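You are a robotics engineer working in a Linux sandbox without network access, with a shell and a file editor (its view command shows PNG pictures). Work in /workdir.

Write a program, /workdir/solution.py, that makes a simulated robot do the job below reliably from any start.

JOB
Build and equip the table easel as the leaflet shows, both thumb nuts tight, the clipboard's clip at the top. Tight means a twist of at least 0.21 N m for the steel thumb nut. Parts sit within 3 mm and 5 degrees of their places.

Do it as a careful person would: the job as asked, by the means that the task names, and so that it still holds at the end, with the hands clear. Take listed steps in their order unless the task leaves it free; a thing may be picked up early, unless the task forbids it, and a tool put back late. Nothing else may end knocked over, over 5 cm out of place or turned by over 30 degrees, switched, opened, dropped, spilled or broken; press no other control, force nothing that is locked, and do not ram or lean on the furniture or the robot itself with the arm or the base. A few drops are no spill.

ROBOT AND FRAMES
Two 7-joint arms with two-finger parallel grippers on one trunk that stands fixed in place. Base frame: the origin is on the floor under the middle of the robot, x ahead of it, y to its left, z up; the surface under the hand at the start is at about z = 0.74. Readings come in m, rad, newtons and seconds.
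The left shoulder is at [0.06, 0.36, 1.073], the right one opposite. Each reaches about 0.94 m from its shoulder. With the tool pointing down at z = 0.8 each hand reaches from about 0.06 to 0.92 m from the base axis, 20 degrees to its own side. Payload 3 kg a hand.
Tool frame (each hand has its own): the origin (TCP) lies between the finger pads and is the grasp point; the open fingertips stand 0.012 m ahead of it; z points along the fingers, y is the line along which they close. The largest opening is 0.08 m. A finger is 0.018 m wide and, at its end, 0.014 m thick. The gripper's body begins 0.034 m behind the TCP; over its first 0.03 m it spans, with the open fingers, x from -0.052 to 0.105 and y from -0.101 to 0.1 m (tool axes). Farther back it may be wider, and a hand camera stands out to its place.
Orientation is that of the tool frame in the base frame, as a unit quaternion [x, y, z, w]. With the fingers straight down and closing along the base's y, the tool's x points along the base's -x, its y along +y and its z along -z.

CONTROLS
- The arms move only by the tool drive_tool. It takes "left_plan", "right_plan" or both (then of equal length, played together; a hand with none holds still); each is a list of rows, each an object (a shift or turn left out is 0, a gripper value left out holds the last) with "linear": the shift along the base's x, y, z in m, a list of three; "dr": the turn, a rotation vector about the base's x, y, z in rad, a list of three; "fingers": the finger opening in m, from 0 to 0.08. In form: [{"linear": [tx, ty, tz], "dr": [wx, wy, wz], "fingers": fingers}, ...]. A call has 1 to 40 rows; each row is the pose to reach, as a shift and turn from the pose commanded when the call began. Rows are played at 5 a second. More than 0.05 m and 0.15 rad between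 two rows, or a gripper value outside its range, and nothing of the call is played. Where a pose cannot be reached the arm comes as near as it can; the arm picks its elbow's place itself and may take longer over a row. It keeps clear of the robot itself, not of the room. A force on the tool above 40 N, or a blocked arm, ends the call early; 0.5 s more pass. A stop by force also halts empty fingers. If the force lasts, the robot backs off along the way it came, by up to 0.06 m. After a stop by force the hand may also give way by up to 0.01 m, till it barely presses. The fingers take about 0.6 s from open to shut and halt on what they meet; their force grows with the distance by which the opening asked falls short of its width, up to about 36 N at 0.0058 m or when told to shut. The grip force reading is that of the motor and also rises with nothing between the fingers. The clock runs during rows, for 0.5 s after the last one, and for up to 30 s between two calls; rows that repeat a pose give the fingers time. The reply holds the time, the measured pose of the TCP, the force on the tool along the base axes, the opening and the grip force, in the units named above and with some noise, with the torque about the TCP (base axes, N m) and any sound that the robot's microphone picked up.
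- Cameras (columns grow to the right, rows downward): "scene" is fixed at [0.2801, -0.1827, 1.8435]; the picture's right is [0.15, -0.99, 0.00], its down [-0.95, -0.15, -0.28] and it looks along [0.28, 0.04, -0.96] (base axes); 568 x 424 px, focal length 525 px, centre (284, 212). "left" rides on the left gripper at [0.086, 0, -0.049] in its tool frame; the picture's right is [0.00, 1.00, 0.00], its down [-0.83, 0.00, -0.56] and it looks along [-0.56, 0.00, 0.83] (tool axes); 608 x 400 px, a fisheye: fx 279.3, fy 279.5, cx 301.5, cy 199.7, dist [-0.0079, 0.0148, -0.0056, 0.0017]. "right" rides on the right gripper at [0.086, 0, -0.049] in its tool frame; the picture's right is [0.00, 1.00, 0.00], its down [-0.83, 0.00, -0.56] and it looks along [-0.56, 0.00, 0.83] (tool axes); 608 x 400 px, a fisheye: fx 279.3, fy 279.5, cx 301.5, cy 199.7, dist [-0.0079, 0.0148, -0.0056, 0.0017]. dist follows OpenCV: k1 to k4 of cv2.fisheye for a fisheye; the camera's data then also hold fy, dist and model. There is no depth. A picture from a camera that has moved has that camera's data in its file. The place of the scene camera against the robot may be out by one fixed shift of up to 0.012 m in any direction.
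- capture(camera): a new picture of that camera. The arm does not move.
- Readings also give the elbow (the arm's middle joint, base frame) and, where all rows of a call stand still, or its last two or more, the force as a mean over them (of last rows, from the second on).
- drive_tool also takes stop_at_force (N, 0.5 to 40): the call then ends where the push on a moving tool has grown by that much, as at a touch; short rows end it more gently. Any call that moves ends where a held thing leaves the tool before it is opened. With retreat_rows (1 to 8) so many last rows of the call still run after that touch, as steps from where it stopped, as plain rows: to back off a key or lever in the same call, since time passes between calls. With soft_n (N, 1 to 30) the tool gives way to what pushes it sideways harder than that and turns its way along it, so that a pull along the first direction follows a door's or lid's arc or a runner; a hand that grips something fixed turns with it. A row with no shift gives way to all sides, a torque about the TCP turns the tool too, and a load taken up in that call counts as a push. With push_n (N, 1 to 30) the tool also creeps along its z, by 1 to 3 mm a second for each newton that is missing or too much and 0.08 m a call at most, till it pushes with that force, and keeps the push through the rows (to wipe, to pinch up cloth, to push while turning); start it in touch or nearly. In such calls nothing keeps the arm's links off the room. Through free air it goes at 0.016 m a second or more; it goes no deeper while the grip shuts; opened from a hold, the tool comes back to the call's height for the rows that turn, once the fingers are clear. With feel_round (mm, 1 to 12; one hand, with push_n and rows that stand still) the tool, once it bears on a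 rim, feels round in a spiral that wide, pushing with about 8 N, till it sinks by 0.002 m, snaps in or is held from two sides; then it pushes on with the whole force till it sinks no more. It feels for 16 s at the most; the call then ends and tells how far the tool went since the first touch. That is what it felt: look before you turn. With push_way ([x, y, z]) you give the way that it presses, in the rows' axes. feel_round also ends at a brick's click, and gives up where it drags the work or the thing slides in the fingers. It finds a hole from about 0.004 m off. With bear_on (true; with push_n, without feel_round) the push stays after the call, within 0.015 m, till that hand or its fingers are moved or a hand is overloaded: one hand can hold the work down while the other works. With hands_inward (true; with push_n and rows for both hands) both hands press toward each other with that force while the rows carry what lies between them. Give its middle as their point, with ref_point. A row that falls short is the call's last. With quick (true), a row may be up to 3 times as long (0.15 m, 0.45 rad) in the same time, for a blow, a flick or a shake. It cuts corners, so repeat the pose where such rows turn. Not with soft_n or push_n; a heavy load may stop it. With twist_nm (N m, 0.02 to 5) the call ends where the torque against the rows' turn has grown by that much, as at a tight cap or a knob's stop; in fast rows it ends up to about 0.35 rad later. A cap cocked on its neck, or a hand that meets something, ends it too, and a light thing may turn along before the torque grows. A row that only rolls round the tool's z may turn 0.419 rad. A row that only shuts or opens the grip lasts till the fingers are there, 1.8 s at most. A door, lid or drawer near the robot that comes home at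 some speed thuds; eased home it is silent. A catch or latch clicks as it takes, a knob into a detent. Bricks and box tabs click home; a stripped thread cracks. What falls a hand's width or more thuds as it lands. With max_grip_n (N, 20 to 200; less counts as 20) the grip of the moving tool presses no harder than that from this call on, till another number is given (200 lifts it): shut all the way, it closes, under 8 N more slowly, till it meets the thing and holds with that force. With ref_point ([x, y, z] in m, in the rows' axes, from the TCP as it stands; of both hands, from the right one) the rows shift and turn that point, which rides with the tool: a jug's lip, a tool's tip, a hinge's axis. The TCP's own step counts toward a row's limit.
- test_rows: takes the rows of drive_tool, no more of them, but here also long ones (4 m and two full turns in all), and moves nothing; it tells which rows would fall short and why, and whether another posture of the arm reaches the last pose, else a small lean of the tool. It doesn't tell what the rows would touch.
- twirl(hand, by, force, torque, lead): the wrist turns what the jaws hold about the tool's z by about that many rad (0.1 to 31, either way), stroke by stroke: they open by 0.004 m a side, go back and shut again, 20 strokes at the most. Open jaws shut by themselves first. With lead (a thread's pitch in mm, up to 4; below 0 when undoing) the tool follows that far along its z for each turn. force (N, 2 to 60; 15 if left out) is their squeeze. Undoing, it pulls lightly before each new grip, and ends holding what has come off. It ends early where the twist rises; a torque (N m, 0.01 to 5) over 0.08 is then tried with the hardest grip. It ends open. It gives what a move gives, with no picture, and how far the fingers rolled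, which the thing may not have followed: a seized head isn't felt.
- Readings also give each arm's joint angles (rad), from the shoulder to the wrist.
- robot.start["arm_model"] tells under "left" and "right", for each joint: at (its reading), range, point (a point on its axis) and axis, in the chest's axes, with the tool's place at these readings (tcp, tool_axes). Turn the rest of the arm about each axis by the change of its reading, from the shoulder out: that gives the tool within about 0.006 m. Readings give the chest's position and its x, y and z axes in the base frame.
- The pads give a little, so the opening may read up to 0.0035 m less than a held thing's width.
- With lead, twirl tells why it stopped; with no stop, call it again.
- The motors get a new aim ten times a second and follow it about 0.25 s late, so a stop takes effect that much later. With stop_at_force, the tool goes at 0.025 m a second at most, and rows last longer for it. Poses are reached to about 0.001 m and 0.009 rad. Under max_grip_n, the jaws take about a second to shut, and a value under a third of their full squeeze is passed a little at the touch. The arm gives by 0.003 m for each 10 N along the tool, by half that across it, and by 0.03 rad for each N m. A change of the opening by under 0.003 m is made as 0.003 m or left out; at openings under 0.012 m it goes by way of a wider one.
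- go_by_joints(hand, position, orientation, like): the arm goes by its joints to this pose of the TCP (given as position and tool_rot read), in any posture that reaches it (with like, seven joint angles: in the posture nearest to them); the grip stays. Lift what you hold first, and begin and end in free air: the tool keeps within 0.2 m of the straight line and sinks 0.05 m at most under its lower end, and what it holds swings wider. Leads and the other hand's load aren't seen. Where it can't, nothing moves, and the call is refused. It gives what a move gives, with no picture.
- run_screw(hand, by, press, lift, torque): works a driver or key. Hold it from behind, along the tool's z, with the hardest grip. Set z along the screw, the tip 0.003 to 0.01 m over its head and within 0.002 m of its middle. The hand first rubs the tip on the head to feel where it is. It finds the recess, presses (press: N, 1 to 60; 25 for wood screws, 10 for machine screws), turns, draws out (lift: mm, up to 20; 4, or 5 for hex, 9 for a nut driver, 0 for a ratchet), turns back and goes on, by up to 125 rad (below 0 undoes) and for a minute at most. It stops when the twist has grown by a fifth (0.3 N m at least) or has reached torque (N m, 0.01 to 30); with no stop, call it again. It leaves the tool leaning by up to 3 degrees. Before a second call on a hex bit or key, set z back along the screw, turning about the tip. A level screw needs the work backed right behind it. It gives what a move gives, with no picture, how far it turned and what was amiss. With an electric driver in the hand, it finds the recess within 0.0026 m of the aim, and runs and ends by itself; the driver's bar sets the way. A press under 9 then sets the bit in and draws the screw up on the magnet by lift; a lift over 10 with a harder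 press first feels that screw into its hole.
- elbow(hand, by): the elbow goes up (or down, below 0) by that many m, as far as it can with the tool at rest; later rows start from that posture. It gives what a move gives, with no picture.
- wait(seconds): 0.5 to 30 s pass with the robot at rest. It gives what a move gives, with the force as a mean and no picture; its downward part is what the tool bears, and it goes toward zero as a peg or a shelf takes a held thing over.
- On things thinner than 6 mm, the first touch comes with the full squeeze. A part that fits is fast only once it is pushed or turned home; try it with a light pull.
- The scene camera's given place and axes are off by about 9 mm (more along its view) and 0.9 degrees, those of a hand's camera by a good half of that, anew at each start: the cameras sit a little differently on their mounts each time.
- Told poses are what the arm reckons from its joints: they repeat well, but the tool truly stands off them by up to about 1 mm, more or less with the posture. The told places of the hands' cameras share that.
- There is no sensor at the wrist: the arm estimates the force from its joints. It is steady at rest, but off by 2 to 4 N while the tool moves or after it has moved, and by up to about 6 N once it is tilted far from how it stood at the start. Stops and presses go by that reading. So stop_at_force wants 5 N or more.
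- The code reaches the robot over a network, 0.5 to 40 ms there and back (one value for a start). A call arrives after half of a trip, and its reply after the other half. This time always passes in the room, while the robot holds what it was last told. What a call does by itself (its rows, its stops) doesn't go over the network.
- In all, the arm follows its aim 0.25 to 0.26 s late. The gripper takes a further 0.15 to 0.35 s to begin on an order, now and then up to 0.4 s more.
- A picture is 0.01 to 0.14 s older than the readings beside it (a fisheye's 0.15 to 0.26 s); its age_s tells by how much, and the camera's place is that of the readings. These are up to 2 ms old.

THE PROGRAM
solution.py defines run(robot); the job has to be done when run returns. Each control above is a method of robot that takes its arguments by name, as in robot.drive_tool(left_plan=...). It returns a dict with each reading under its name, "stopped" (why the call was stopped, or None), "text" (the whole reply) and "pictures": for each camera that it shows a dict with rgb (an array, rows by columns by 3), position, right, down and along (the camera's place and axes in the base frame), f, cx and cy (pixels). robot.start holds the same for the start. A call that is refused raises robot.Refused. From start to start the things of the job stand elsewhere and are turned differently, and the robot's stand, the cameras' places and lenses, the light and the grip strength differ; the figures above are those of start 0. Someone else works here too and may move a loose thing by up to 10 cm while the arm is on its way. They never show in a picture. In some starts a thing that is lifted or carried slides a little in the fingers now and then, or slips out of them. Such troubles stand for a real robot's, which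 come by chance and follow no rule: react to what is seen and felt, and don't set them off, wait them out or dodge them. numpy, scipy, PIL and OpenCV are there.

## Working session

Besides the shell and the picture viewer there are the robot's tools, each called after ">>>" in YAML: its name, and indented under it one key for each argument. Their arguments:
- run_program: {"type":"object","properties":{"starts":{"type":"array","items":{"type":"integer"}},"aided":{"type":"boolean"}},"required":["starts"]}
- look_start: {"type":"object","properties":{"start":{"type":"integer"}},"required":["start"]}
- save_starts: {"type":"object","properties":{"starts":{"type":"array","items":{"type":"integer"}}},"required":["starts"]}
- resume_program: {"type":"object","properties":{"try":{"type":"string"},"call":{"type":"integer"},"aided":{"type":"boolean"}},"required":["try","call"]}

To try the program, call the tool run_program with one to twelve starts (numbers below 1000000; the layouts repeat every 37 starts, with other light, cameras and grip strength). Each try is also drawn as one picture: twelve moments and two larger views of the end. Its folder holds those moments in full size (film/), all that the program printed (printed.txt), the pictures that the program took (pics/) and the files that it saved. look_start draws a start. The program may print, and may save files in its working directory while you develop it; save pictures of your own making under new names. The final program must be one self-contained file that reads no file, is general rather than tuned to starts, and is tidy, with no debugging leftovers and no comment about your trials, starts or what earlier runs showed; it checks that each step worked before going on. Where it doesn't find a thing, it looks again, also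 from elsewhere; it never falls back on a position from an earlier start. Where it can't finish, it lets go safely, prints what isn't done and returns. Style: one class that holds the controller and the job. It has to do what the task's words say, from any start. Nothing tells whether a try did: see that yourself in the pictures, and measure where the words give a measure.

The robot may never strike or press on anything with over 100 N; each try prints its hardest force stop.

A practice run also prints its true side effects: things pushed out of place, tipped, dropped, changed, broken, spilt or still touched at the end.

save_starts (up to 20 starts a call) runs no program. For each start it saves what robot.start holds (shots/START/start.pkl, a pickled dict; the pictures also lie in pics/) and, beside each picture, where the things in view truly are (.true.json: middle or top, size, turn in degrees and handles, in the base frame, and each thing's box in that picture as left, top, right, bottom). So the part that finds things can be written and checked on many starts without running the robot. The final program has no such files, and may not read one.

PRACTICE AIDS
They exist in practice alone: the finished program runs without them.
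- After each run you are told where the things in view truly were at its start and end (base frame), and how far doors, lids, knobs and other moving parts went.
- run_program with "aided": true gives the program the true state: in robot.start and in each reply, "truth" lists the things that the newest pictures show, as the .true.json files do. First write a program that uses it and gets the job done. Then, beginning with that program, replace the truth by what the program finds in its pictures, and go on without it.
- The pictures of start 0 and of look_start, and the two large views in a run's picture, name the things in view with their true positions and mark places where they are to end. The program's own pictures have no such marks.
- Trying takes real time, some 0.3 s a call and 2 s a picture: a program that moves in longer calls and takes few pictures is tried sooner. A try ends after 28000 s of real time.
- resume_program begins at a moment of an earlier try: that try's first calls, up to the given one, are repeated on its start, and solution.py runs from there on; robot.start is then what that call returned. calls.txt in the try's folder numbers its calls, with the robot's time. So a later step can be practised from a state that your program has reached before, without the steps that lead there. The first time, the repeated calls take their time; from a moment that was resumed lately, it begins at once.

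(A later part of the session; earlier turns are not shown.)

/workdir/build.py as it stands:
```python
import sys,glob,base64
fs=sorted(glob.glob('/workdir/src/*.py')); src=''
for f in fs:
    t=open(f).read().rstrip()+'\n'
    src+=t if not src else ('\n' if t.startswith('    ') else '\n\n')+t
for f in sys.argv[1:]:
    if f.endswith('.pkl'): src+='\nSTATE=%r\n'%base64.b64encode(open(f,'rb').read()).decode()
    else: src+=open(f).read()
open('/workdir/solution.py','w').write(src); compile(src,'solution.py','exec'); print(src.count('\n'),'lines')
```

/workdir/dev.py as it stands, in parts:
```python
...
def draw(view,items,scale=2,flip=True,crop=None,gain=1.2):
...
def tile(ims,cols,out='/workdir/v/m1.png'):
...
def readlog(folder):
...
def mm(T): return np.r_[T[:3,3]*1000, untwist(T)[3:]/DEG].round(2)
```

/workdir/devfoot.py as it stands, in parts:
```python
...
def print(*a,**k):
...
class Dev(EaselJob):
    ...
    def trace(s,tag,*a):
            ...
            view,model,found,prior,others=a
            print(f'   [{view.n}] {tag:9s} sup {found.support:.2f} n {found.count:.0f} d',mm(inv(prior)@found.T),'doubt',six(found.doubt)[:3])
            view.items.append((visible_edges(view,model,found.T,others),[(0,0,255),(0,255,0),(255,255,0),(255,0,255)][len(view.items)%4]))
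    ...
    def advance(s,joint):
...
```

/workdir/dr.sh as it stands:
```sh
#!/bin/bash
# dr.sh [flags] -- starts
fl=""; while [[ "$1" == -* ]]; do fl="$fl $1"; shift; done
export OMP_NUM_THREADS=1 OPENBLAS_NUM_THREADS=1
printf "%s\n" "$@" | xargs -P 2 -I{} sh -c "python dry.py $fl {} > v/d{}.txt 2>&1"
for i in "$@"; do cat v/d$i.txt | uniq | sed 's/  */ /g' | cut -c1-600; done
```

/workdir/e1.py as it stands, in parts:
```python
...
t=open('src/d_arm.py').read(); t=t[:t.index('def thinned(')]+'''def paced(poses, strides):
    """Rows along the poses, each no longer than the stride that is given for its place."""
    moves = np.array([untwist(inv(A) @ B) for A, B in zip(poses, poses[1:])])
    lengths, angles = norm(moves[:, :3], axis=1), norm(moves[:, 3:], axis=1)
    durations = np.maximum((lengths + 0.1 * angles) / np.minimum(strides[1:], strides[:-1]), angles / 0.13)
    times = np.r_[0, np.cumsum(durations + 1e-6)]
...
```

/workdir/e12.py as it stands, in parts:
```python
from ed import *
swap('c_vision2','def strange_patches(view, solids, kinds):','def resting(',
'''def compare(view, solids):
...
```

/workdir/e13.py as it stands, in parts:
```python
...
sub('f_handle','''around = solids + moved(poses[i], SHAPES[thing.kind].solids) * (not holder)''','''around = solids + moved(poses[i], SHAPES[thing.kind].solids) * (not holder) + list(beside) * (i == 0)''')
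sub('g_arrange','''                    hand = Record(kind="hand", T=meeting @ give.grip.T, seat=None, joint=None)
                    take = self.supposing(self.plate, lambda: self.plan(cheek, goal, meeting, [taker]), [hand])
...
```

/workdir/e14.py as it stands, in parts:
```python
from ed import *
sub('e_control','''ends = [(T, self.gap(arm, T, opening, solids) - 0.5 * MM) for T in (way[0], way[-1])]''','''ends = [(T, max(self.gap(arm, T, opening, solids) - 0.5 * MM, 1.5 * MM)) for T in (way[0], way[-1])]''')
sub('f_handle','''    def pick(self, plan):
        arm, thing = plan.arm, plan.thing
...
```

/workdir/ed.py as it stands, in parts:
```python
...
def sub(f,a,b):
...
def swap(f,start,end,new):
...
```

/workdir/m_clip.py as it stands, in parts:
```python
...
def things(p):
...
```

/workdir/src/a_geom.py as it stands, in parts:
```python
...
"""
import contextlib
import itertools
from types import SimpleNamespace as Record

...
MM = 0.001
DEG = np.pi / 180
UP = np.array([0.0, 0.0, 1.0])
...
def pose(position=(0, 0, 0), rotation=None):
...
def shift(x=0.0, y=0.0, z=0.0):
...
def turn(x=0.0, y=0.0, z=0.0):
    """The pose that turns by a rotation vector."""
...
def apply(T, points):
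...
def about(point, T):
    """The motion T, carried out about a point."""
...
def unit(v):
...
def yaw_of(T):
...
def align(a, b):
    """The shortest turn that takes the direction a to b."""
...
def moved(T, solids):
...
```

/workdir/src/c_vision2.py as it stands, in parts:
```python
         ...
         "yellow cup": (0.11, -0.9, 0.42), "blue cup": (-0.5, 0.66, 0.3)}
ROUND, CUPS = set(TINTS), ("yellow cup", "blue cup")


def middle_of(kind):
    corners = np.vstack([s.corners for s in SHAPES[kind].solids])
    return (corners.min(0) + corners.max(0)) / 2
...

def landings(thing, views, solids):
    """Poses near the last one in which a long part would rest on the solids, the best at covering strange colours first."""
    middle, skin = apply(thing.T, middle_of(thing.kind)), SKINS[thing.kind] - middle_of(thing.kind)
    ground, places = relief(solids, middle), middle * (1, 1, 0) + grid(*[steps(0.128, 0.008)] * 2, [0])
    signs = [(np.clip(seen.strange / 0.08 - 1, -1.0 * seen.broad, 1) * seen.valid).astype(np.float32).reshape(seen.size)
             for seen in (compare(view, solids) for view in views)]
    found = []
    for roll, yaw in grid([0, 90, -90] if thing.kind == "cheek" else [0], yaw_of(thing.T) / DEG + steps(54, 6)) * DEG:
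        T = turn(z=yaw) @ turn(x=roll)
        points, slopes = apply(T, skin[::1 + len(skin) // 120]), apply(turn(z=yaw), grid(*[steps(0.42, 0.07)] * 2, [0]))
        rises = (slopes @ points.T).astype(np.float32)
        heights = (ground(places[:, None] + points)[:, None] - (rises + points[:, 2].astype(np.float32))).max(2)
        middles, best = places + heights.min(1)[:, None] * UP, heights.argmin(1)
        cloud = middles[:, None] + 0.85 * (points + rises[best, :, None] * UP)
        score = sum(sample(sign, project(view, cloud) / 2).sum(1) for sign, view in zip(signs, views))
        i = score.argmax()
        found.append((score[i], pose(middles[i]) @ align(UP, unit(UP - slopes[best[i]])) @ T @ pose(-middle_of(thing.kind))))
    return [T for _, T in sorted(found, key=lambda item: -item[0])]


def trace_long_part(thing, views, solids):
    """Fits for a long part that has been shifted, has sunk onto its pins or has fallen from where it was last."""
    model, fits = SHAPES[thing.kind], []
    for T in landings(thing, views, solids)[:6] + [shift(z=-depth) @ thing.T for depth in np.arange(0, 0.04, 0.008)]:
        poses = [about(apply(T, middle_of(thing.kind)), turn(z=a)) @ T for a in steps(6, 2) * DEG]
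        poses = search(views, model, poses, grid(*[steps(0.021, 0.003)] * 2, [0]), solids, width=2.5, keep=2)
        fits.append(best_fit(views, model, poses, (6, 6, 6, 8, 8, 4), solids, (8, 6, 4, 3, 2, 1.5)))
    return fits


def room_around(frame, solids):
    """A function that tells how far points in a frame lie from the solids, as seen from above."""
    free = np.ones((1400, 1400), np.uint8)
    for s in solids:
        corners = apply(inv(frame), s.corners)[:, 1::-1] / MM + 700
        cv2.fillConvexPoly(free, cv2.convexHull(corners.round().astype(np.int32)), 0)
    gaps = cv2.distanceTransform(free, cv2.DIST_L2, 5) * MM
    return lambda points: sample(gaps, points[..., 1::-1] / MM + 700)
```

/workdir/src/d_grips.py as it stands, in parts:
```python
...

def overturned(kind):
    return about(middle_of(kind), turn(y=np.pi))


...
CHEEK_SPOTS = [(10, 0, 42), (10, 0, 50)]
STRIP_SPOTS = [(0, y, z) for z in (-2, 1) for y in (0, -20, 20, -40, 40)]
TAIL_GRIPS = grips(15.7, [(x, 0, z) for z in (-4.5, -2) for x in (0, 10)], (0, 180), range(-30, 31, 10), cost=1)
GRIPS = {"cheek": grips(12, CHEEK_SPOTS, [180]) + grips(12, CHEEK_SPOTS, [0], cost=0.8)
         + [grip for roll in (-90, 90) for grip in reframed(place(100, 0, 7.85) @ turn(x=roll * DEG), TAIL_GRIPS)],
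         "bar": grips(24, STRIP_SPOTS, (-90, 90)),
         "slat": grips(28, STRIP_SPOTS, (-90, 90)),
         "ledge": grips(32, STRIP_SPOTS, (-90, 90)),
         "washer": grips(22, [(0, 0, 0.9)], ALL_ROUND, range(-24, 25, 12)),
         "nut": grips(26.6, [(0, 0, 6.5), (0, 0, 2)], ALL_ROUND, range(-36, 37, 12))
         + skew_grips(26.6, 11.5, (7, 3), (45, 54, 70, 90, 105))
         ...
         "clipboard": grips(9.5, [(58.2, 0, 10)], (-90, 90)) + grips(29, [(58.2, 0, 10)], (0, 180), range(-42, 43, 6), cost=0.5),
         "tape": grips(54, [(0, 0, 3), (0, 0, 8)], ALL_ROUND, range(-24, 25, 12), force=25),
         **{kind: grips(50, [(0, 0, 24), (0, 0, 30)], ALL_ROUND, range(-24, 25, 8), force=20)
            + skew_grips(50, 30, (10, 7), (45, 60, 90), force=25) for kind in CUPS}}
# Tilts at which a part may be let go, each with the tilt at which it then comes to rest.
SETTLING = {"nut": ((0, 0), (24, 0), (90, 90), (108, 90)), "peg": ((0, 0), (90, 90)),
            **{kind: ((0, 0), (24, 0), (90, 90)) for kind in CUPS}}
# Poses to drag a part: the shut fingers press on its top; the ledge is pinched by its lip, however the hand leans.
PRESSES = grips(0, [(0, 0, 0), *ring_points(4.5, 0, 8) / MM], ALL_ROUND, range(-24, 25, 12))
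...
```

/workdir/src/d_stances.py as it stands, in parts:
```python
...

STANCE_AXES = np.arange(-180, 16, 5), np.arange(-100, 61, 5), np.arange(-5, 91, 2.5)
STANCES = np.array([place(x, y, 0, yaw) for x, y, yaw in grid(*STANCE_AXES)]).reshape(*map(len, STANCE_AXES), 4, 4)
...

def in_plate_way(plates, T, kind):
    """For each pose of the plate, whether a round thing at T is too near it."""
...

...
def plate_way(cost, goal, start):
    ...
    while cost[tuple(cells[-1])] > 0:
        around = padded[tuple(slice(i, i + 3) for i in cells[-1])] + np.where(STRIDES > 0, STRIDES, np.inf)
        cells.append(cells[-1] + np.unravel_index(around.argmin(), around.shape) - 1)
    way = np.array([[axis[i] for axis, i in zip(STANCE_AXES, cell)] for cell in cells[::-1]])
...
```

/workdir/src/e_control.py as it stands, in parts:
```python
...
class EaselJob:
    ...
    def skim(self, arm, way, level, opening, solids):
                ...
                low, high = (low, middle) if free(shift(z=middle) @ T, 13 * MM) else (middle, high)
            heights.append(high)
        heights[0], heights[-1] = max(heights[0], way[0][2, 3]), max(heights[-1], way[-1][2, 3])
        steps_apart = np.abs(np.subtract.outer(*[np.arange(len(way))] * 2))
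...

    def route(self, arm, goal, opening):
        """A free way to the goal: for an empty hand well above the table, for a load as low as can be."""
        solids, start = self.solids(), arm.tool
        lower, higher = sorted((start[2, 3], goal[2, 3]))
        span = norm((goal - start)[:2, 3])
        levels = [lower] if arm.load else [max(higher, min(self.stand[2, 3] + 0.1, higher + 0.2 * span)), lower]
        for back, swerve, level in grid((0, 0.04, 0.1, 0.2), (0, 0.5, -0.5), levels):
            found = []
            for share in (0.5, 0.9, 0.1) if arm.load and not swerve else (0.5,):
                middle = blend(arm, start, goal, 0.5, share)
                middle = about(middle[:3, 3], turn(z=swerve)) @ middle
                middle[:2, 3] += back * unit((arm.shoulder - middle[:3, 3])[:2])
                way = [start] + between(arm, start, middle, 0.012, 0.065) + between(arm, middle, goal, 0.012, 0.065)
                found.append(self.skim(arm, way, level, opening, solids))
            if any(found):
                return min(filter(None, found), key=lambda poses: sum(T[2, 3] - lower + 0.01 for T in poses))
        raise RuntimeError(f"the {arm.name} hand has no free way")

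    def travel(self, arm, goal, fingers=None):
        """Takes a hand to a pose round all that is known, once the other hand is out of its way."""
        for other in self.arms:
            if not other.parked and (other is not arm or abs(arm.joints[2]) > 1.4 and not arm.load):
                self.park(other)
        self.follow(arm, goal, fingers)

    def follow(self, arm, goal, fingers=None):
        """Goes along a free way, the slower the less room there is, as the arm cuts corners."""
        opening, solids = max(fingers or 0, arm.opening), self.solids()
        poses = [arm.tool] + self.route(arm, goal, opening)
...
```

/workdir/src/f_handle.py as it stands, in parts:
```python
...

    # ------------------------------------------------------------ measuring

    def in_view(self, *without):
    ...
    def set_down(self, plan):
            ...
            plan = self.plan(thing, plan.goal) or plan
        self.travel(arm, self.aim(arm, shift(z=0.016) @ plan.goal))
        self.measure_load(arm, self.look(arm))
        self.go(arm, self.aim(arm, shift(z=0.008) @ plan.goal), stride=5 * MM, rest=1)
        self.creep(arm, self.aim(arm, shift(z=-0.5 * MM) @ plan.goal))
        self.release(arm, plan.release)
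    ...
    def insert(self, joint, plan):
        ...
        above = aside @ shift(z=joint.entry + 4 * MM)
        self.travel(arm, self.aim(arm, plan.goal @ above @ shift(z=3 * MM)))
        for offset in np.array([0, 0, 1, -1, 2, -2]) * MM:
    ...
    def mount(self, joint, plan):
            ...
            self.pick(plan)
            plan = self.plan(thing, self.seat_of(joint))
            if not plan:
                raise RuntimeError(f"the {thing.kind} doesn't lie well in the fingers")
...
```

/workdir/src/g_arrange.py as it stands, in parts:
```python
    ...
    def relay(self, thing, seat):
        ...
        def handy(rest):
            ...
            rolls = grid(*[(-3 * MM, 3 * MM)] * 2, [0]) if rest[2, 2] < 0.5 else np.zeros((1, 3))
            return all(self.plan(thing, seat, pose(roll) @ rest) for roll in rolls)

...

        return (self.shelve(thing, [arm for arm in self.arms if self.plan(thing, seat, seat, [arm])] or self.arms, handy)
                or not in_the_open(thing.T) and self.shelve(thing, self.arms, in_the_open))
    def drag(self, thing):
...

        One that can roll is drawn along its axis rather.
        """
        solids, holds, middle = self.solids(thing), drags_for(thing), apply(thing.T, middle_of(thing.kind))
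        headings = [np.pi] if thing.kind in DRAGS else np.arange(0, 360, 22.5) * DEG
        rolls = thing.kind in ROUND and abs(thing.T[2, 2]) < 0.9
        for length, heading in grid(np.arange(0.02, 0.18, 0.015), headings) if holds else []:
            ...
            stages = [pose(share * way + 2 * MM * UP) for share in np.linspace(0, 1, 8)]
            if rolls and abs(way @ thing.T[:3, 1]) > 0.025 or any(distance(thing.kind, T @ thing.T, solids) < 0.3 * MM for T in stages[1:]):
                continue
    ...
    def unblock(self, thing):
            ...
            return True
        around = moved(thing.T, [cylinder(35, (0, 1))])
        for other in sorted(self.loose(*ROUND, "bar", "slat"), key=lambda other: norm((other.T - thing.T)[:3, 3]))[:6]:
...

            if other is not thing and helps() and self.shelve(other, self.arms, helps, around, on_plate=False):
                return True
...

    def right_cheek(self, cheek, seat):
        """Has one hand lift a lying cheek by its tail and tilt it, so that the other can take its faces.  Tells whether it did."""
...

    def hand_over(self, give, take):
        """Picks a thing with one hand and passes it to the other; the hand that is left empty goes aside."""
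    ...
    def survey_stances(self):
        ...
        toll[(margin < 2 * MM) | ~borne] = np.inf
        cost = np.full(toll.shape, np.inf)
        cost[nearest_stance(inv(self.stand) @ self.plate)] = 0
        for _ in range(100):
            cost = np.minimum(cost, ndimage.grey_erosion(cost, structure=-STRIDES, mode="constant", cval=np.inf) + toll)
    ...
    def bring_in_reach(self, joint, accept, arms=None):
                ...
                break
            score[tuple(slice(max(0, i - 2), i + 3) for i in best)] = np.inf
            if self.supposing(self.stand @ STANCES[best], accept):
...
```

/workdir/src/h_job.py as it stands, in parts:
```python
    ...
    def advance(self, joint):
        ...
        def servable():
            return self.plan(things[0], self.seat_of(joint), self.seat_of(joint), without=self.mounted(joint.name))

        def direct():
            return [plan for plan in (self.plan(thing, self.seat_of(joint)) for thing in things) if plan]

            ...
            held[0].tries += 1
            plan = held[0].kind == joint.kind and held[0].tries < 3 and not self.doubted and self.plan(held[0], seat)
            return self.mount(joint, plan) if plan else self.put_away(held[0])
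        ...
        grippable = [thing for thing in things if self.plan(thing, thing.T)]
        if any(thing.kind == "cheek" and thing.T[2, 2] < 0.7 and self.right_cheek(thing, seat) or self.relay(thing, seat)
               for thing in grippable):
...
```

```bash
cd /workdir; cp -r src src_bak10; cat ed.py; cat > e15.py <<'E'
from ed import *
# grips
sub('d_grips','''STRIP_SPOTS = [(0, y, z) for z in (-2, 1) for y in (0, -20, 20, -40, 40)]
''','')
sub('d_grips','''def overturned(kind):''','''def strip_grips(width, thickness, ends):
    """Grips across a strip near its middle or near its ends, and grips for when it has rolled onto its side."""
    ends = [side * y for y in ends for side in (-1, 1)]
    on_side = grips(thickness, [(0, y, 0) for y in (-50, 50, *ends)], (-90, 90), range(-30, 31, 10), cost=1)
    return (grips(width, [(0, y, z) for z in (-2, 1) for y in (0, -20, 20, -40, 40)], (-90, 90))
            + grips(width, [(0, y, 1) for y in ends], (-90, 90), range(-30, 31, 10), cost=3)
            + [grip for roll in (-90, 90) for grip in reframed(place(z=thickness / 2) @ turn(y=roll * DEG), on_side)])


def overturned(kind):''')
sub('d_grips','''         "bar": grips(24, STRIP_SPOTS, (-90, 90)),
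         "slat": grips(28, STRIP_SPOTS, (-90, 90)),
         "ledge": grips(32, STRIP_SPOTS, (-90, 90)),
         "washer": grips(22, [(0, 0, 0.9)], ALL_ROUND, range(-24, 25, 12)),
''','''         "bar": strip_grips(24, 12, [68]),
         "slat": strip_grips(28, 10, (80, 106)),
         "ledge": strip_grips(32, 10, (80, 106)),
         "washer": grips(22, [(0, 0, 1.3)], ALL_ROUND, range(-24, 25, 12))
         + [grip for height in (2.5, 8, -3) for grip in skew_grips(22, height, [5], (45, 65, 90))],
''')
sub('d_grips','''ALL_ROUND, range(-24, 25, 12), force=25),
''','''ALL_ROUND, range(-24, 25, 12), force=25) + skew_grips(54, 9.5, [9], (45, 65, 90), 25),
''')
sub('d_grips','''"peg": ((0, 0), (90, 90)),
''','''"peg": ((0, 0), (90, 90)),
            "washer": ((0, 0), (25, 0), (45, 0)), "tape": ((0, 0), (25, 0), (45, 0)),
''')
sub('d_grips','''# Tilts at which''','''# How far a part may sink between the pads and still be held.
SAG = {"cheek": 0.014}
# Tilts at which''')
# vision
sub('c_vision2','''ROUND, CUPS = set(TINTS), ("yellow cup", "blue cup")
''','''ROUND, CUPS = set(TINTS), ("yellow cup", "blue cup")
# Besides upright, the ways in which a long part may come to lie: its turns about x and y in degrees.
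TUMBLES = {"cheek": [(90, 0), (-90, 0)], "bar": [(0, 90), (32, 0), (-32, 0)], "slat": [(32, 0), (-32, 0)],
           "ledge": [(0, -90), (32, 0), (-32, 0)], "clipboard": [(32, 0), (-32, 0)]}
''')
sub('c_vision2','''    for roll, yaw in grid([0, 90, -90] if thing.kind == "cheek" else [0], yaw_of(thing.T) / DEG + steps(54, 6)) * DEG:
        T = turn(z=yaw) @ turn(x=roll)
''','''    for tumble, yaw in itertools.product([(0, 0)] + TUMBLES[thing.kind], yaw_of(thing.T) + steps(54, 6) * DEG):
        T = turn(z=yaw) @ turn(*np.array(tumble) * DEG)
''')
sub('a_geom','import contextlib\n','import contextlib\nimport itertools\n')
# ways
sub('e_control','''            heights.append(high)
''','''            heights.append(high + (SAG.get(arm.load.kind, 0) if arm.load else 0))
''')
swap('e_control','    def route(self','    def travel(self','''    def route(self, arm, goal, opening):
        """A free way to the goal: for an empty hand well above the table, for a load where a fall would do least harm."""
        solids, start = self.solids(), arm.tool
        lower, higher = sorted((start[2, 3], goal[2, 3]))
        span, halfway = norm((goal - start)[:2, 3]), (start + goal)[:3, 3] / 2
        levels = [lower] if arm.load else [max(higher, min(self.stand[2, 3] + 0.1, higher + 0.2 * span)), lower]
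        recesses = apply(self.plate, np.array([joint.seat[:3, 3] for joint in JOINTS if joint.kind in CUPS]))
        detours = [apply(inv(self.stand), halfway + share * np.cross(UP, (goal - start)[:3, 3])) for share in (0.3, -0.3, 0.55, -0.55)]
        detours = apply(self.stand, np.clip(detours, (-0.17, -0.43, -1), (0.1, 0.36, 1)))

        def harm(poses):
            spots = np.array(poses)[:, :3, 3]
            return np.sum(spots[:, 2] - lower + 0.01) + 0.08 * np.sum(norm((spots[:, None] - recesses)[..., :2], axis=2) < 0.045)

        for back, swerve, level in grid((0, 0.04, 0.1, 0.2), (0, 0.5, -0.5), levels):
            via = halfway + back * unit((arm.shoulder - halfway) * (1, 1, 0))
            choices, found = [(via, share) for share in ((0.5, 0.9, 0.1) if arm.load and not swerve else (0.5,))], []
            if arm.load and not back and not swerve and span > 0.15 and lower < self.stand[2, 3] + 0.12:
                choices += [(detour, 0.5) for detour in detours]
            for spot, share in choices:
                middle = pose(spot, (turn(z=swerve) @ blend(arm, start, goal, 0.5, share))[:3, :3])
                way = [start] + between(arm, start, middle, 0.012, 0.065) + between(arm, middle, goal, 0.012, 0.065)
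                found.append(self.skim(arm, way, level, opening, solids))
            if any(found):
                return min(filter(None, found), key=harm)
        raise RuntimeError(f"the {arm.name} hand has no free way")

''')
sub('f_handle','''    # ------------------------------------------------------------ measuring
''','''    def fitting(self, thing, seat, start=None, **terms):
        """A plan that ends in a seat, for which a strip has to be held near its middle; or None."""
        plan = self.plan(thing, seat, start, **terms)
        return plan if plan and abs(plan.grip.T[1, 3]) < 0.055 else None

    # ------------------------------------------------------------ measuring
''')
sub('f_handle','shift(z=0.016) @ plan.goal','shift(z=0.016 + SAG.get(thing.kind, 0)) @ plan.goal')
sub('f_handle','self.creep(arm, self.aim(arm, shift(z=-0.5 * MM) @ plan.goal))','self.creep(arm, self.aim(arm, plan.goal))')
sub('f_handle','plan.goal @ above @ shift(z=3 * MM))','plan.goal @ above @ shift(z=3 * MM + SAG.get(thing.kind, 0)))')
sub('f_handle','''            plan = self.plan(thing, self.seat_of(joint))
            if not plan:''','''            plan = self.fitting(thing, self.seat_of(joint))
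            if not plan:''')
sub('g_arrange','return all(self.plan(thing, seat, pose(roll) @ rest) for roll in rolls)','return all(self.fitting(thing, seat, pose(roll) @ rest) for roll in rolls)')
sub('g_arrange','if self.plan(thing, seat, seat, [arm])] or self.arms, handy)','if self.fitting(thing, seat, seat, arms=[arm])] or self.arms, handy)')
sub('g_arrange','''        One that can roll is drawn along its axis rather.
''','''        One that can roll is drawn along its axis rather; a strip toward the robot or lengthwise.
''')
sub('g_arrange','''        headings = [np.pi] if thing.kind in DRAGS else np.arange(0, 360, 22.5) * DEG
''','''        lengthwise = yaw_of(inv(self.stand) @ thing.T) + np.pi / 2
        headings = [np.pi, lengthwise, lengthwise + np.pi] if thing.kind in DRAGS else np.arange(0, 360, 22.5) * DEG
        least = min(0.3 * MM, distance(thing.kind, shift(z=2 * MM) @ thing.T, solids) - 0.7 * MM)
''')
sub('g_arrange','any(distance(thing.kind, T @ thing.T, solids) < 0.3 * MM for T in stages[1:])','any(distance(thing.kind, T @ thing.T, solids) < least for T in stages[1:])')
swap('g_arrange','    def right_cheek(self','    def hand_over(self','''    def turn_up(self, thing, seat):
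        """Has one hand lift a long part that lies on its side and tilt it, so that the other can take it from above.

        Tells whether it did.
        """
        options, lengthwise = [], 0 if thing.kind == "cheek" else np.pi / 2
        for giver, taker in (self.arms, self.arms[::-1]):
            for x, y, slew, flip in grid((0.48, 0.58), (-0.1, 0, 0.1), (-0.4, 0, 0.4), (0, np.pi)):
                meeting = shift(x, y, self.stand[2, 3] + 0.18) @ turn(z=slew) @ turn(x=giver.side * 45 * DEG) @ turn(z=flip + lengthwise)
                give = self.plan(thing, meeting, arms=[giver], sideways=True)
                for toll, goal in enumerate([seat] + self.rests(thing)[:1]) if give else []:
                    take = self.fitting(thing, goal, give.goal, arms=[taker], beside=moved(give.goal @ give.grip.T, HAND_ROOM))
                    if take:
                        options.append((give.cost + take.cost + 2 * toll + abs(y) + abs(slew) / 4, give, take))
        if options:
            self.hand_over(*min(options, key=lambda option: option[0])[1:])
        return bool(options)

'''.replace(', sideways=True',''))
sub('g_arrange','''        cost = np.full(toll.shape, np.inf)
        cost[nearest_stance(inv(self.stand) @ self.plate)] = 0
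''','''        cost, present = np.full(toll.shape, np.inf), nearest_stance(inv(self.stand) @ self.plate)
        cost[present] = 0
        if margin[present] < 4 * MM:
            toll[around(present, 3)] = np.minimum(toll[around(present, 3)], 50)
''')
sub('g_arrange','score[tuple(slice(max(0, i - 2), i + 3) for i in best)] = np.inf','score[around(best, 2)] = np.inf')
sub('g_arrange','''        around = moved(thing.T, [cylinder(35, (0, 1))])''','''        near = moved(thing.T, [cylinder(35, (0, 1))])''')
sub('g_arrange','helps, around, on_plate','helps, near, on_plate')
sub('d_stances','np.arange(-180, 16, 5), np.arange(-100, 61, 5), np.arange(-5, 91, 2.5)','np.arange(-180, 41, 5), np.arange(-100, 61, 5), np.arange(-10, 91, 2.5)')
sub('d_stances','''def in_plate_way(''','''def around(cell, reach):
    return tuple(slice(max(0, i - reach), i + reach + 1) for i in cell)


def in_plate_way(''')
sub('d_stances','''        around = padded[tuple(slice(i, i + 3) for i in cells[-1])] + np.where(STRIDES > 0, STRIDES, np.inf)
        cells.append(cells[-1] + np.unravel_index(around.argmin(), around.shape) - 1)''','''        nearby = padded[around(cells[-1] + 1, 1)] + np.where(STRIDES > 0, STRIDES, np.inf)
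        cells.append(cells[-1] + np.unravel_index(nearby.argmin(), nearby.shape) - 1)''')
sub('h_job','return self.plan(things[0], self.seat_of(joint), self.seat_of(joint), without=self.mounted(joint.name))','return self.fitting(things[0], self.seat_of(joint), self.seat_of(joint), without=things + self.mounted(joint.name))')
sub('h_job','(self.plan(thing, self.seat_of(joint)) for thing in things)','(self.fitting(thing, self.seat_of(joint)) for thing in things)')
sub('h_job','not self.doubted and self.plan(held[0], seat)','not self.doubted and self.fitting(held[0], seat)')
sub('h_job','''thing.kind == "cheek" and thing.T[2, 2] < 0.7 and self.right_cheek(thing, seat) or''','''thing.kind not in ROUND and thing.T[2, 2] < 0.7 and self.turn_up(thing, seat) or''')
E
python e15.py; sed -i "s/'doubt',six(found.doubt)\[:3\])/)/" devfoot.py; grep -n "around" src/*.py | grep -v room_around | cut -c1-140; head -14 src/a_geom.py; cat t1.py
```

```text
def _p(f): return '/workdir/src/'+f+('' if f.endswith('.py') else '.py')
def sub(f,a,b):
    s=open(_p(f)).read(); assert s.count(a)==1,(f,s.count(a),a); open(_p(f),'w').write(s.replace(a,b))
def swap(f,start,end,new):
    s=open(_p(f)).read(); a=s.index(start); b=s.index(end,a+1) if end else len(s)
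    open(_p(f),'w').write(s[:a]+new+s[b:])
src/c_vision2.py:78:    around = [s for s in solids if clearance(spot[None], [s]) > 3 * MM]
src/c_vision2.py:80:            and not hidden(view.T[:3, 3], spot[None], view.blinds + around, 0)[0]]
src/d_stances.py:20:def around(cell, reach):
src/d_stances.py:45:        nearby = padded[around(cells[-1] + 1, 1)] + np.where(STRIDES > 0, STRIDES, np.inf)
src/f_handle.py:38:                around = solids + moved(poses[i], SHAPES[thing.kind].solids) * (not holder) + ([] if i else list(beside))
src/f_handle.py:39:                known[key] = self.jaws_for(arm, tools[i, g], table[g].width, around)
src/g_arrange.py:244:            toll[around(present, 3)] = np.minimum(toll[around(present, 3)], 50)
src/g_arrange.py:274:            score[around(best, 2)] = np.inf
"""Builds and equips the table easel of the leaflet.

Parts are located by fitting their edge models to the hand cameras' pictures.  Before each
joint the held part and its seat are measured in the same picture, then the part is lowered
under a force limit and the result is checked.  Lengths are in metres, poses are 4 x 4 matrices.
"""
import contextlib
import itertools
import itertools
from types import SimpleNamespace as Record

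import cv2
import numpy as np
from numpy.linalg import inv, norm
from st import *
from dev import readlog, tile, draw
f='runs/031_start42'; L=readlog(f)
j=load('031_start42',53)
def view(n):
    v=pickle.load(open(f'{f}/view_{n}.pkl','rb')); v.image=make_view(list(L[n][2]['pictures'].values())[0]).image; return v
for n in (61,): 
    v=view(n)
ch=min((t for t in j.things if t.kind=='cheek'),key=lambda t:norm(t.T[:3,3]-v.tool[:3,3]))
inh=inv(v.tool)@shift(z=0.018)@ch.T
r=L[62][2]; tool=pose(r['right_position'],Rotation.from_quat(r['right_tool_rot']).as_matrix())
ch.T=tool@inh; j.forget(ch); print(mm(inv(j.stand)@ch.T))
print([t for t in L[74][2]['truth'] if 'cheek' in t['name']])
for ns in ((66,),(74,),(66,74)):
    views=[view(n) for n in ns]; t0=time.process_time()
    fs=sorted(trace_long_part(ch,views,j.solids()),key=lambda f:-f.support)
    print(ns,'cpu',time.process_time()-t0)
    for x in fs[:4]: print('  ',round(x.support,2),round(x.count),mm(inv(j.stand)@x.T),apply(x.T,middle_of('cheek'))*1000)
pickle.dump(fs[0].T,open('v/lying42.pkl','wb'))
tile([draw(v,[(visible_edges(v,SHAPES['cheek'],fs[0].T,j.solids()),(0,255,0))],scale=1.2) for v in views],2)
```

```bash
cd /workdir; python - <<'E'
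from ed import *
sub('a_geom','import itertools\nimport itertools\n','import itertools\n')
sub('d_stances','def around(','def cells_near('); sub('d_stances','padded[around(','padded[cells_near(')
sub('g_arrange','toll[around(present, 3)] = np.minimum(toll[around(present, 3)], 50)','toll[cells_near(present, 3)] = np.minimum(toll[cells_near(present, 3)], 50)')
sub('g_arrange','score[around(','score[cells_near(')
E
grep -A2 "def yaw_of" src/a_geom.py; cat > t1.py <<'E'
# t1.py RUN state views...
from st import *
from dev import readlog, tile, draw
f='runs/'+sys.argv[1]; L=readlog(f)
j=load(sys.argv[1],int(sys.argv[2]))
def view(n):
    v=pickle.load(open(f'{f}/view_{n}.pkl','rb')); v.image=make_view(list(L[n][2]['pictures'].values())[0]).image; return v
ch=j.lost[-1]; print(ch.kind,mm(inv(j.stand)@ch.T))
ns=list(map(int,sys.argv[3:]))
print([(t['centre'],t['tilt']) for t in L[ns[0]][2]['truth'] if ch.kind in t['name']])
for k in [[n] for n in ns]:
    views=[view(n) for n in k]; t0=time.process_time()
    fs=sorted(trace_long_part(ch,views,j.solids()),key=lambda f:-f.support)
    print(k,'cpu',time.process_time()-t0)
    for x in fs[:3]: print('  ',round(x.support,2),round(x.count),mm(inv(j.stand)@x.T),apply(x.T,middle_of(ch.kind))*1000)
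pickle.dump(fs[0].T,open('v/lying.pkl','wb'))
tile([draw(v,[(visible_edges(v,SHAPES[ch.kind],fs[0].T,j.solids()),(0,255,0))],scale=1.2) for v in views],2)
E
python t1.py 034_start27 116 118 126 191
```

```text
def yaw_of(T):
    return np.arctan2(T[1, 0], T[0, 0])

bar [65.3 10.1 97.9  0.3  0.1 -2.2]
[([0.736, 0.077, 0.793], 90)]
[118] cpu 4.499699887
   0.73 76 [ 74.9  68.6  34.4 -12.9  35.6 -36.5] [753.55  91.68 803.17]
   0.65 40 [-10.9  90.4  42.7 -46.8 -13.7 -18.3] [663.6  117.8  810.66]
   0.47 43 [57.7 14.8 72.5  3.1 -0.7  4.5] [732.73  37.51 842.45]
[126] cpu 3.9238838830000002
   0.96 78 [55.8 52.6 26.4 -9.8 89.2  8.6] [736.73  76.83 790.44]
   0.67 53 [75.6 59.9 18.3 -9.9 78.4  3.4] [756.46  83.89 783.44]
   0.62 56 [ 80.2  25.4  71.9  -3.1 -22.7  -1.6] [752.89  48.71 841.46]
[191] cpu 3.8527773209999996
   0.69 75 [51.8 51.4 17.2 -5.8 21.7  8.9] [728.95  75.18 786.7 ]
   0.69 75 [53.  51.6 15.5 -5.2 21.1  9.4] [730.14  75.27 785.07]
   0.6 55 [ 44.   42.7  44.5  -9.9 100.1  31.4] [724.27  68.39 807.61]
```

```bash
cd /workdir; python - <<'E'
from ed import *
sub('a_geom','return np.arctan2(T[1, 0], T[0, 0])','return np.arctan2(T[1, 0] - T[0, 1], T[0, 0] + T[1, 1])')
swap('c_vision2','def landings(','def room_around','''def landings(thing, views, solids):
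    """Poses near the last one in which a long part would rest on the solids: for each way to lie, the best at covering strange colours."""
    middle, skin = apply(thing.T, middle_of(thing.kind)), SKINS[thing.kind] - middle_of(thing.kind)
    ground, places = relief(solids, middle), middle * (1, 1, 0) + grid(*[steps(0.128, 0.008)] * 2, [0])
    signs = [(np.clip(seen.strange / 0.08 - 1, -1.0 * seen.broad, 1) * seen.valid).astype(np.float32).reshape(seen.size)
             for seen in (compare(view, solids) for view in views)]

    def landing(T):
        points = apply(T, skin[::1 + len(skin) // 120])
        slopes = apply(turn(z=yaw_of(T)), grid(*[steps(0.42, 0.07)] * 2, [0]))
        rises = (slopes @ points.T).astype(np.float32)
        heights = (ground(places[:, None] + points)[:, None] - (rises + points[:, 2].astype(np.float32))).max(2)
        middles, best = places + heights.min(1)[:, None] * UP, heights.argmin(1)
        cloud = middles[:, None] + 0.85 * (points + rises[best, :, None] * UP)
        score = sum(sample(sign, project(view, cloud) / 2).sum(1) for sign, view in zip(signs, views))
        i = score.argmax()
        return Record(score=score[i], T=pose(middles[i]) @ align(UP, unit(UP - slopes[best[i]])) @ T @ pose(-middle_of(thing.kind)))

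    poses = []
    for tumble in np.array([(0, 0)] + TUMBLES[thing.kind]) * DEG:
        found = [landing(turn(z=yaw) @ turn(*tumble)) for yaw in yaw_of(thing.T) + steps(54, 6) * DEG]
        poses += [one.T for one in sorted(found, key=lambda one: -one.score)[:3 if tumble.any() else 5]]
    return poses


def trace_long_part(thing, views, solids):
    """Fits for a long part that has been shifted, has sunk onto its pins or has fallen from where it was last."""
    model, middle, fits = SHAPES[thing.kind], middle_of(thing.kind), []
    poses = landings(thing, views, solids) + [shift(z=-depth) @ thing.T for depth in np.arange(0, 0.04, 0.008)]
    for T in poses:
        turned = [about(apply(T, middle), turn(z=a)) @ T for a in steps(6, 2) * DEG]
        turned = search(views, model, turned, grid(*[steps(0.021, 0.003)] * 2, [0]), solids, width=2.5, keep=2)
        fits.append(best_fit(views, model, turned, (6, 6, 6, 8, 8, 4), solids, (8, 6, 4, 3, 2, 1.5)))
    return fits


''')
E
grep -n "yaw_of" src/*.py | cut -c1-150; python t1.py 034_start27 116 118 126 130 191
```

```text
src/a_geom.py:64:def yaw_of(T):
src/a_geom.py:78:    return pose(T[:3, 3]) @ turn(z=yaw_of(T))
src/c_vision2.py:125:        slopes = apply(turn(z=yaw_of(T)), grid(*[steps(0.42, 0.07)] * 2, [0]))
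src/c_vision2.py:136:        found = [landing(turn(z=yaw) @ turn(*tumble)) for yaw in yaw_of(thing.T) + steps(54, 6) * DEG]
src/d_arm.py:98:    heading = yaw_of(align(T[:3, 2], -UP) @ T @ DOWN)
src/d_stances.py:13:    return np.r_[T[:2, 3] / MM, yaw_of(T) / DEG]
src/f_handle.py:162:            return seat @ turn(z=yaw_of(inv(seat) @ like))
src/g_arrange.py:93:        lengthwise = yaw_of(inv(self.stand) @ thing.T) + np.pi / 2
src/g_arrange.py:362:            if offsets[-1] < tolerance or min(offsets) > 0.025 or abs(yaw_of(hold @ inv(caught))) > 30 * DEG:
bar [65.3 10.1 97.9  0.3  0.1 -2.2]
[([0.736, 0.077, 0.793], 90)]
[118] cpu 4.737526526
   0.73 76 [ 74.9  68.5  34.4 -12.9  35.6 -36.6] [753.57  91.62 803.16]
   0.71 56 [-15.9  86.7  50.8 -45.4 -24.1 -11.5] [657.39 114.04 818.57]
   0.57 31 [131.  -43.4  36.5 -13.2  28.7 -43.2] [809.15 -20.2  805.68]
[126] cpu 4.34528528
   0.96 78 [55.8 52.6 26.4 -9.8 89.2  8.6] [736.71  76.83 790.45]
   0.93 76 [ 62.2  55.   25.9 -15.  139.8   5.2] [740.92  78.82 785.25]
   0.71 73 [ 69.   56.9  15.    3.2 -31.7  11.9] [740.96  79.27 784.05]
[130] cpu 4.4757785000000005
   0.91 71 [ 56.2  52.9  33.6 -14.9 132.    8.5] [735.46  77.03 793.54]
   0.77 45 [ 47.8 105.8  30.6 -13.4 131.6   4.6] [727.16 129.58 790.54]
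   0.76 71 [44.9 49.8 26.2  0.  10.  13.4] [720.95  72.86 796.11]
[191] cpu 4.651547952000001
   0.98 84 [56.2 52.4 27.4 -9.9 89.4  9.4] [737.1   76.67 791.38]
   0.69 75 [53.8 51.7 14.4 -5.3 21.   9.3] [730.87  75.43 783.97]
   0.69 75 [51.8 51.4 17.2 -5.8 21.7  8.9] [728.95  75.18 786.7 ]
```

```bash
cd /workdir; cat > t4.py <<'E'
# t4.py RUN state steps [lying]
from st import *
import dry
j=load(sys.argv[1],int(sys.argv[2]))
for a in j.arms: a.aimed=a.tool
if 'lying' in sys.argv:
    t=j.lost.pop(); j.things.append(t); j.lay(t,pickle.load(open('v/lying.pkl','rb')))
for k in range(int(sys.argv[3])):
    t0=time.process_time(); jt=j.next_joint()
    try: j.advance(jt)
    except RuntimeError as e: print('trouble',e)
    print(jt.name,round(time.process_time()-t0,1),j.log); j.log.clear()
E
export OMP_NUM_THREADS=1; (python t4.py 034_start27 116 4 lying; python t4.py 034_start10 486 4) > v/a.txt 2>&1 & (python t4.py 034_start11 264 4; python t4.py 034_start8 93 3) > v/b.txt 2>&1; wait; cat v/a.txt v/b.txt | cut -c1-400
```

```text
clamp bar 38.3 ["handover ('left', array([ 580. , -100. ,  944. ,   26.3,   39.6,  -63.4]), array([-13.7,  50. ,   6. ,  64.3, -76.6, -76.6]), array([  0. , -20. ,  11.2,   4.7,  -4.7,  89.9]))"]
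clamp bar 9.4 []
left washer 18.1 []
right washer 15.4 []
top slat 8.4 ['shelve slat l [-22 271  -6]']
top slat 9.0 []
ledge 11.7 []
left peg 11.9 []
right washer 1.5 ['drag washer l [20.  0.]']
trouble the right washer is out of reach wherever the plate stands
right washer 15.4 []
trouble the right washer is out of reach wherever the plate stands
right washer 15.2 []
trouble the right washer is out of reach wherever the plate stands
right washer 15.4 []
trouble the clamp bar is out of reach wherever the plate stands
clamp bar 1.5 []
trouble the clamp bar is out of reach wherever the plate stands
clamp bar 1.4 []
trouble the clamp bar is out of reach wherever the plate stands
clamp bar 1.2 []
```

```bash
cd /workdir; cat > q4.py <<'E'
from st import *
j=load('034_start11',264)
for a in j.arms: a.aimed=a.tool
w=j.loose('washer')[0]; print(mm(inv(j.stand)@w.T),[ (t.kind,mm(inv(j.stand)@t.T)[:3]) for t in j.loose('slat','ledge')])
why(j,w,w.T,every=True)
j=load('034_start8',93)
f=j.survey_stances(); p=nearest_stance(inv(j.stand)@j.plate); print(p,stance_of(inv(j.stand)@j.plate),f.margin[p],np.isfinite(f.cost).sum())
print((f.margin[:,:,p[2]][-10:,-10:]*1000).round())
print([(t.kind,mm(inv(j.stand)@t.T)[:3],t.seat is None) for t in j.things])
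E
python q4.py | cut -c1-700
```

```text
[  2.3 185.6  -4.2  -2.2 -86.7  -2.3] [('slat', array([-20., 277.,  -6.])), ('slat', array([ 41., 277.,  -6.])), ('ledge', array([105., 277.,  -6.]))]
  left 4 axis [ 0.89 -0.04 -0.46] cam [-0.46  0.02 -0.89] in part [-0.41  0.   -0.91] strain inf st 0.543 bend 0.65 roll -2.50 sw 2.84 None lee -1000.0
  left 9 axis [ 0.88 -0.15 -0.44] cam [-0.47 -0.21 -0.86] in part [-0.39 -0.11 -0.91] strain inf st 0.541 bend 0.66 roll -2.11 sw 3.04 None lee -1000.0
  left 55 axis [ 0.89  0.06 -0.44] cam [ 0.44 -0.26  0.86] in part [-0.39  0.11 -0.91] strain inf st 0.542 bend 0.70 roll 0.26 sw 2.66 None lee -1000.0
  left 60 axis [ 0.89 -0.04 -0.46] cam [ 0.46 -0.02  0.89] in part [-0.41  0.   -0.91] strain inf st 0.543 bend 0.65 roll 0.64 sw 2.84 None lee -1000.0
  left 65 axis [ 0.88 -0.15 -0.44] cam [0.47 0.21 0.86] in part [-0.39 -0.11 -0.91] strain inf st 0.541 bend 0.66 roll 1.03 sw 3.04 None lee -1000.0
  left 119 axis [ 0.89  0.06 -0.44] cam [-0.44  0.26 -0.86] in part [-0.39  0.11 -0.91] strain inf st 0.542 bend 0.70 roll -2.88 sw 2.66 None lee -1000.0
  left 121 axis [ 0.66 -0.03 -0.75] cam [ 0.75 -0.04  0.67] in part [-0.71  0.   -0.71] strain inf st 0.593 bend 0.11 roll 0.16 sw 2.44 None lee -5.3
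  left 122 axis [ 0.66 -0.03 -0.75] cam [-0.75  0.04 -0.67] in part [-0.71  0.   -0.71] strain inf st 0.593 bend 0.11 roll -2.98 sw 2.44 None lee -5.3
  left 125 axis [ 0.37 -0.02 -0.93] cam [ 0.93 -0.05  0.37] in part [-0.91  0.   -0.42] strain inf st 0.548 bend 0.10 roll -1.76 sw 0.48 None lee -5.8
  left 126 axis [ 0.37 -0.02 -0.93] cam [-0.93  0.05 -0.37] in part [-0.91  0.   -0.42] strain inf st 0.548 bend 0.10 roll 1.38 sw 0.48 None lee -5.8
  left 129 axis [-0.06  0.   -1.  ] cam [ 1.   -0.05 -0.06] in part [-1.  0. -0.] strain 0.11 st 0.614 bend 0.77 roll -2.20 sw 0.01 None lee -4.9
  left 130 axis [-0.06  0.   -1.  ] cam [-1.    0.05  0.06] in part [-1.  0. -0.] strain 0.0 st 0.614 bend 0.77 roll 0.95 sw 0.01 None lee -4.9
  left 133 axis [ 0.66 -0.03 -0.75] cam [ 0.75 -0.04  0.67] in part [-0.71  0.   -0.71] strain inf st 0.590 bend 0.12 roll 0.18 sw 2.45 None lee -5.5
  left 134 axis [ 0.66 -0.03 -0.75] cam [-0.75  0.04 -0.67] in part [-0.71  0.   -0.71] strain inf st 0.590 bend 0.12 roll -2.96 sw 2.45 None lee -5.5
  right 4 axis [ 0.89 -0.04 -0.46] cam [-0.46  0.02 -0.89] in part [-0.41  0.   -0.91] strain inf st 0.714 bend 0.74 roll 2.72 sw 1.48 None lee -1000.0
  right 9 axis [ 0.88 -0.15 -0.44] cam [-0.47 -0.21 -0.86] in part [-0.39 -0.11 -0.91] strain inf st 0.722 bend 0.88 roll 2.34 sw 1.36 None lee -1000.0
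  right 55 axis [ 0.89  0.06 -0.44] cam [ 0.44 -0.26  0.86] in part [-0.39  0.11 -0.91] strain inf st 0.709 bend 0.62 roll -0.04 sw 1.64 None lee -1000.0
  right 60 axis [ 0.89 -0.04 -0.46] cam [ 0.46 -0.02  0.89] in part [-0.41  0.   -0.91] strain inf st 0.714 bend 0.74 roll -0.42 sw 1.48 None lee -1000.0
  right 65 axis [ 0.88 -0.15 -0.44] cam [0.47 0.21 0.86] in part [-0.39 -0.11 -0.91] strain inf st 0.722 bend 0.88 roll -0.80 sw 1.36 None lee -1000.0
  right 119 axis [ 0.89  0.06 -0.44] cam [-0.44  0.26 -0.86] in part [-0.39  0.11 -0.91] strain inf st 0.709 bend 0.62 roll 3.10 sw 1.64 None lee -1000.0
  right 121 axis [ 0.66 -0.03 -0.75] cam [ 0.75 -0.04  0.67] in part [-0.71  0.   -0.71] strain inf st 0.722 bend 0.75 roll -1.04 sw 0.80 None lee -5.3
  right 122 axis [ 0.66 -0.03 -0.75] cam [-0.75  0.04 -0.67] in part [-0.71  0.   -0.71] strain inf st 0.722 bend 0.75 roll 2.10 sw 0.80 None lee -5.3
  right 125 axis [ 0.37 -0.02 -0.93] cam [ 0.93 -0.05  0.37] in part [-0.91  0.   -0.42] strain inf st 0.747 bend 0.94 roll -1.39 sw 0.34 None lee -5.8
  right 126 axis [ 0.37 -0.02 -0.93] cam [-0.93  0.05 -0.37] in part [-0.91  0.   -0.42] strain inf st 0.747 bend 0.94 roll 1.75 sw 0.34 None lee -5.8
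  right 133 axis [ 0.66 -0.03 -0.75] cam [ 0.75 -0.04  0.67] in part [-0.71  0.   -0.71] strain inf st 0.719 bend 0.74 roll -1.01 sw 0.81 None lee -5.5
  right 134 axis [ 0.66 -0.03 -0.75] cam [-0.75  0.04 -0.67] in part [-0.71  0.   -0.71] strain inf st 0.719 bend 0.74 roll 2.13 sw 0.81 None lee -5.5
  right 137 axis [ 0.37 -0.02 -0.93] cam [ 0.93 -0.05  0.37] in part [-0.91  0.   -0.42] strain inf st 0.743 bend 0.94 roll -1.38 sw 0.34 None lee -5.5
  right 138 axis [ 0.37 -0.02 -0.93] cam [-0.93  0.05 -0.37] in part [-0.91  0.   -0.42] strain inf st 0.743 bend 0.94 roll 1.76 sw 0.34 None lee -5.5
(np.int64(44), np.int64(31), np.int64(3)) [39.6  56.78 -1.77] 0.0 140
[[19. 14.  9.  4.  0.  0.  0.  0.  0.  0.]
 [18. 13.  8.  3.  0.  0.  0.  0.  0.  0.]
 [18. 13.  8.  3.  0.  0.  0.  0.  0.  0.]
 [18. 13.  8.  3.  0.  0.  0.  0.  0.  0.]
 [18. 13.  8.  3.  0.  0.  0.  0.  0.  0.]
 [18. 13.  8.  3.  0.  0.  0.  0.  0.  0.]
 [17. 12.  7.  2.  0.  0.  0.  0.  0.  0.]
 [17. 12.  7.  2.  0.  0.  0.  0.  0.  0.]
 [17. 12.  7.  2.  0.  0.  0.  0.  0.  0.]
 [12. 12.  7.  2.  0.  0.  0.  0.  0.  0.]]
[('cheek', array([ 41.8, 126.7,   0.6]), False), ('cheek', array([ 37.4, -13.2,   0.2]), False), ('bar', array([-80., 277.,  -6.]), True), ('slat', array([-20., 277.,  -6.]), True), ('slat', array([ 41., 277.,  -6.]), True), ('ledge', array([105., 277.,  -6.]), True), ('clipboard', array([  45., -357.,   -6.]), True), ('leaflet', array([179.2,  -2.4,  -0.1]), True), ('tape', array([-160. ,  187.5,  -15.7]), True), ('washer', array([-57.9, 201.3, -15.6]), True), ('washer', array([-176.1,  119.3,  -15.5]), True), ('yellow cup', array([-138.2,  282.5,  -16. ]), True), ('peg', array([-197.7, -221.6,  -13.1]), True), ('peg', array([-186.8, -283.5,  -15.6]), True), ('nut', array([-170.1,  -69.9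,  
```

```bash
cd /workdir; sed -i 's/toll\[cells_near(present, 3)\] = np.minimum(toll\[cells_near(present, 3)\], 50)/toll[cells_near(present, 7)] = np.minimum(toll[cells_near(present, 7)], 50)/' src/g_arrange.py; cat > q4.py <<'E'
from st import *
j=load('034_start11',264)
for a in j.arms: a.aimed=a.tool
w=j.loose('washer')[0]; jt=j.next_joint(); j.advance(jt); print(j.log, mm(inv(j.stand)@w.T))
p=j.plan(w,w.T); print(p and mm(p.grip.T))
spot=j.stand@place(-150,120,-16)
for tilt in (25,45,55):
  for h in (0,90,180,270):
    g=resting('washer',turn(z=h*DEG)@turn(y=tilt*DEG),spot[:3,3],spot[2,3]); p=j.plan(w,g); print(tilt,h,p and (p.arm.name,mm(p.grip.T)), bool(j.fitting(w,j.seat_of(jt),spot)))
E
python q4.py | cut -c1-200
```

```text
['drag washer l [20.  0.]'] [ 22.3 185.6  -4.2  -2.2 -86.7  -2.3]
[  7.3   0.    8.   -0.  -90.   -0. ]
25 0 None True
25 90 None True
25 180 None True
25 270 None True
45 0 None True
45 90 None True
45 180 None True
45 270 None True
55 0 None True
55 90 None True
55 180 None True
55 270 ('left', array([  7.3,   0. ,   8. ,  -0. , -90. ,  -0. ])) True
```

```bash
cd /workdir; python - <<'E'
from ed import *
sub('d_grips','''"washer": ((0, 0), (25, 0), (45, 0)), "tape": ((0, 0), (25, 0), (45, 0)),''','''"washer": ((0, 0), (25, 0), (60, 0)), "tape": ((0, 0), (25, 0), (55, 0)),''')
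E
export OMP_NUM_THREADS=1; python t4.py 034_start11 264 3 > v/a.txt 2>&1 & python t4.py 034_start8 93 2 > v/b.txt 2>&1; wait; cat v/a.txt v/b.txt | cut -c1-400; time ./dr.sh 28 29 30 31
```

```text
right washer 1.5 ['drag washer l [20.  0.]']
right washer 18.1 ['shelve washer l [-89 378  -7] tilt [-24.  57.  41.]']
right washer 12.5 []
clamp bar 15.8 ['PLATE [-35. -55.   0.]', 'by r [-55 -70  30] 0.061']
clamp bar 5.0 ['shelve bar l [-194  310  -16]']
28 [775. -77.]
The easel is built and equipped.
 t=1109 cpu=185 PLATE [-105. -15. 52.5]; shelve washer l [-85 105 0]; shelve nut l [-192 131 -16]; shelve nut r [-94 24 0]; by l [10 70 57] 0.055; PLATE [0. 0. 0.]; by l [10 70 57] 0.058; drag ledge l [-50. 0.]; shelve blue cup l [-157 190 -16]
29 [775. -77.]
The easel is built and equipped.
 t=1141 cpu=192 PLATE [-95. -20. 47.5]; shelve peg r [-127 -224 -16]; shelve peg r [ -43 -272 -16]; shelve washer r [-195 140 -16]; shelve nut r [-94 36 0]; shelve nut l [-144 335 -16]; by l [10 70 57] 0.042; PLATE [0. 0. 0.]; by l [10 70 57] 0.051; drag ledge l [-50. 0.]; shelve blue cup l [-157 190 -16]
30 [625. -27.]
The easel is built and equipped.
 t=942 cpu=194 
31 [ 675. -127.]
The easel is built and equipped.
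 t=958 cpu=205 shelve yellow cup l [-13 178 -16]
real	6m45.399s
user	12m59.238s
sys	0m1.653s
```

```bash
cd /workdir; cat x1.py; python build.py devfoot.py x1.py
```

```text
def run(robot):
    Dev(robot).run()
2469 lines
```

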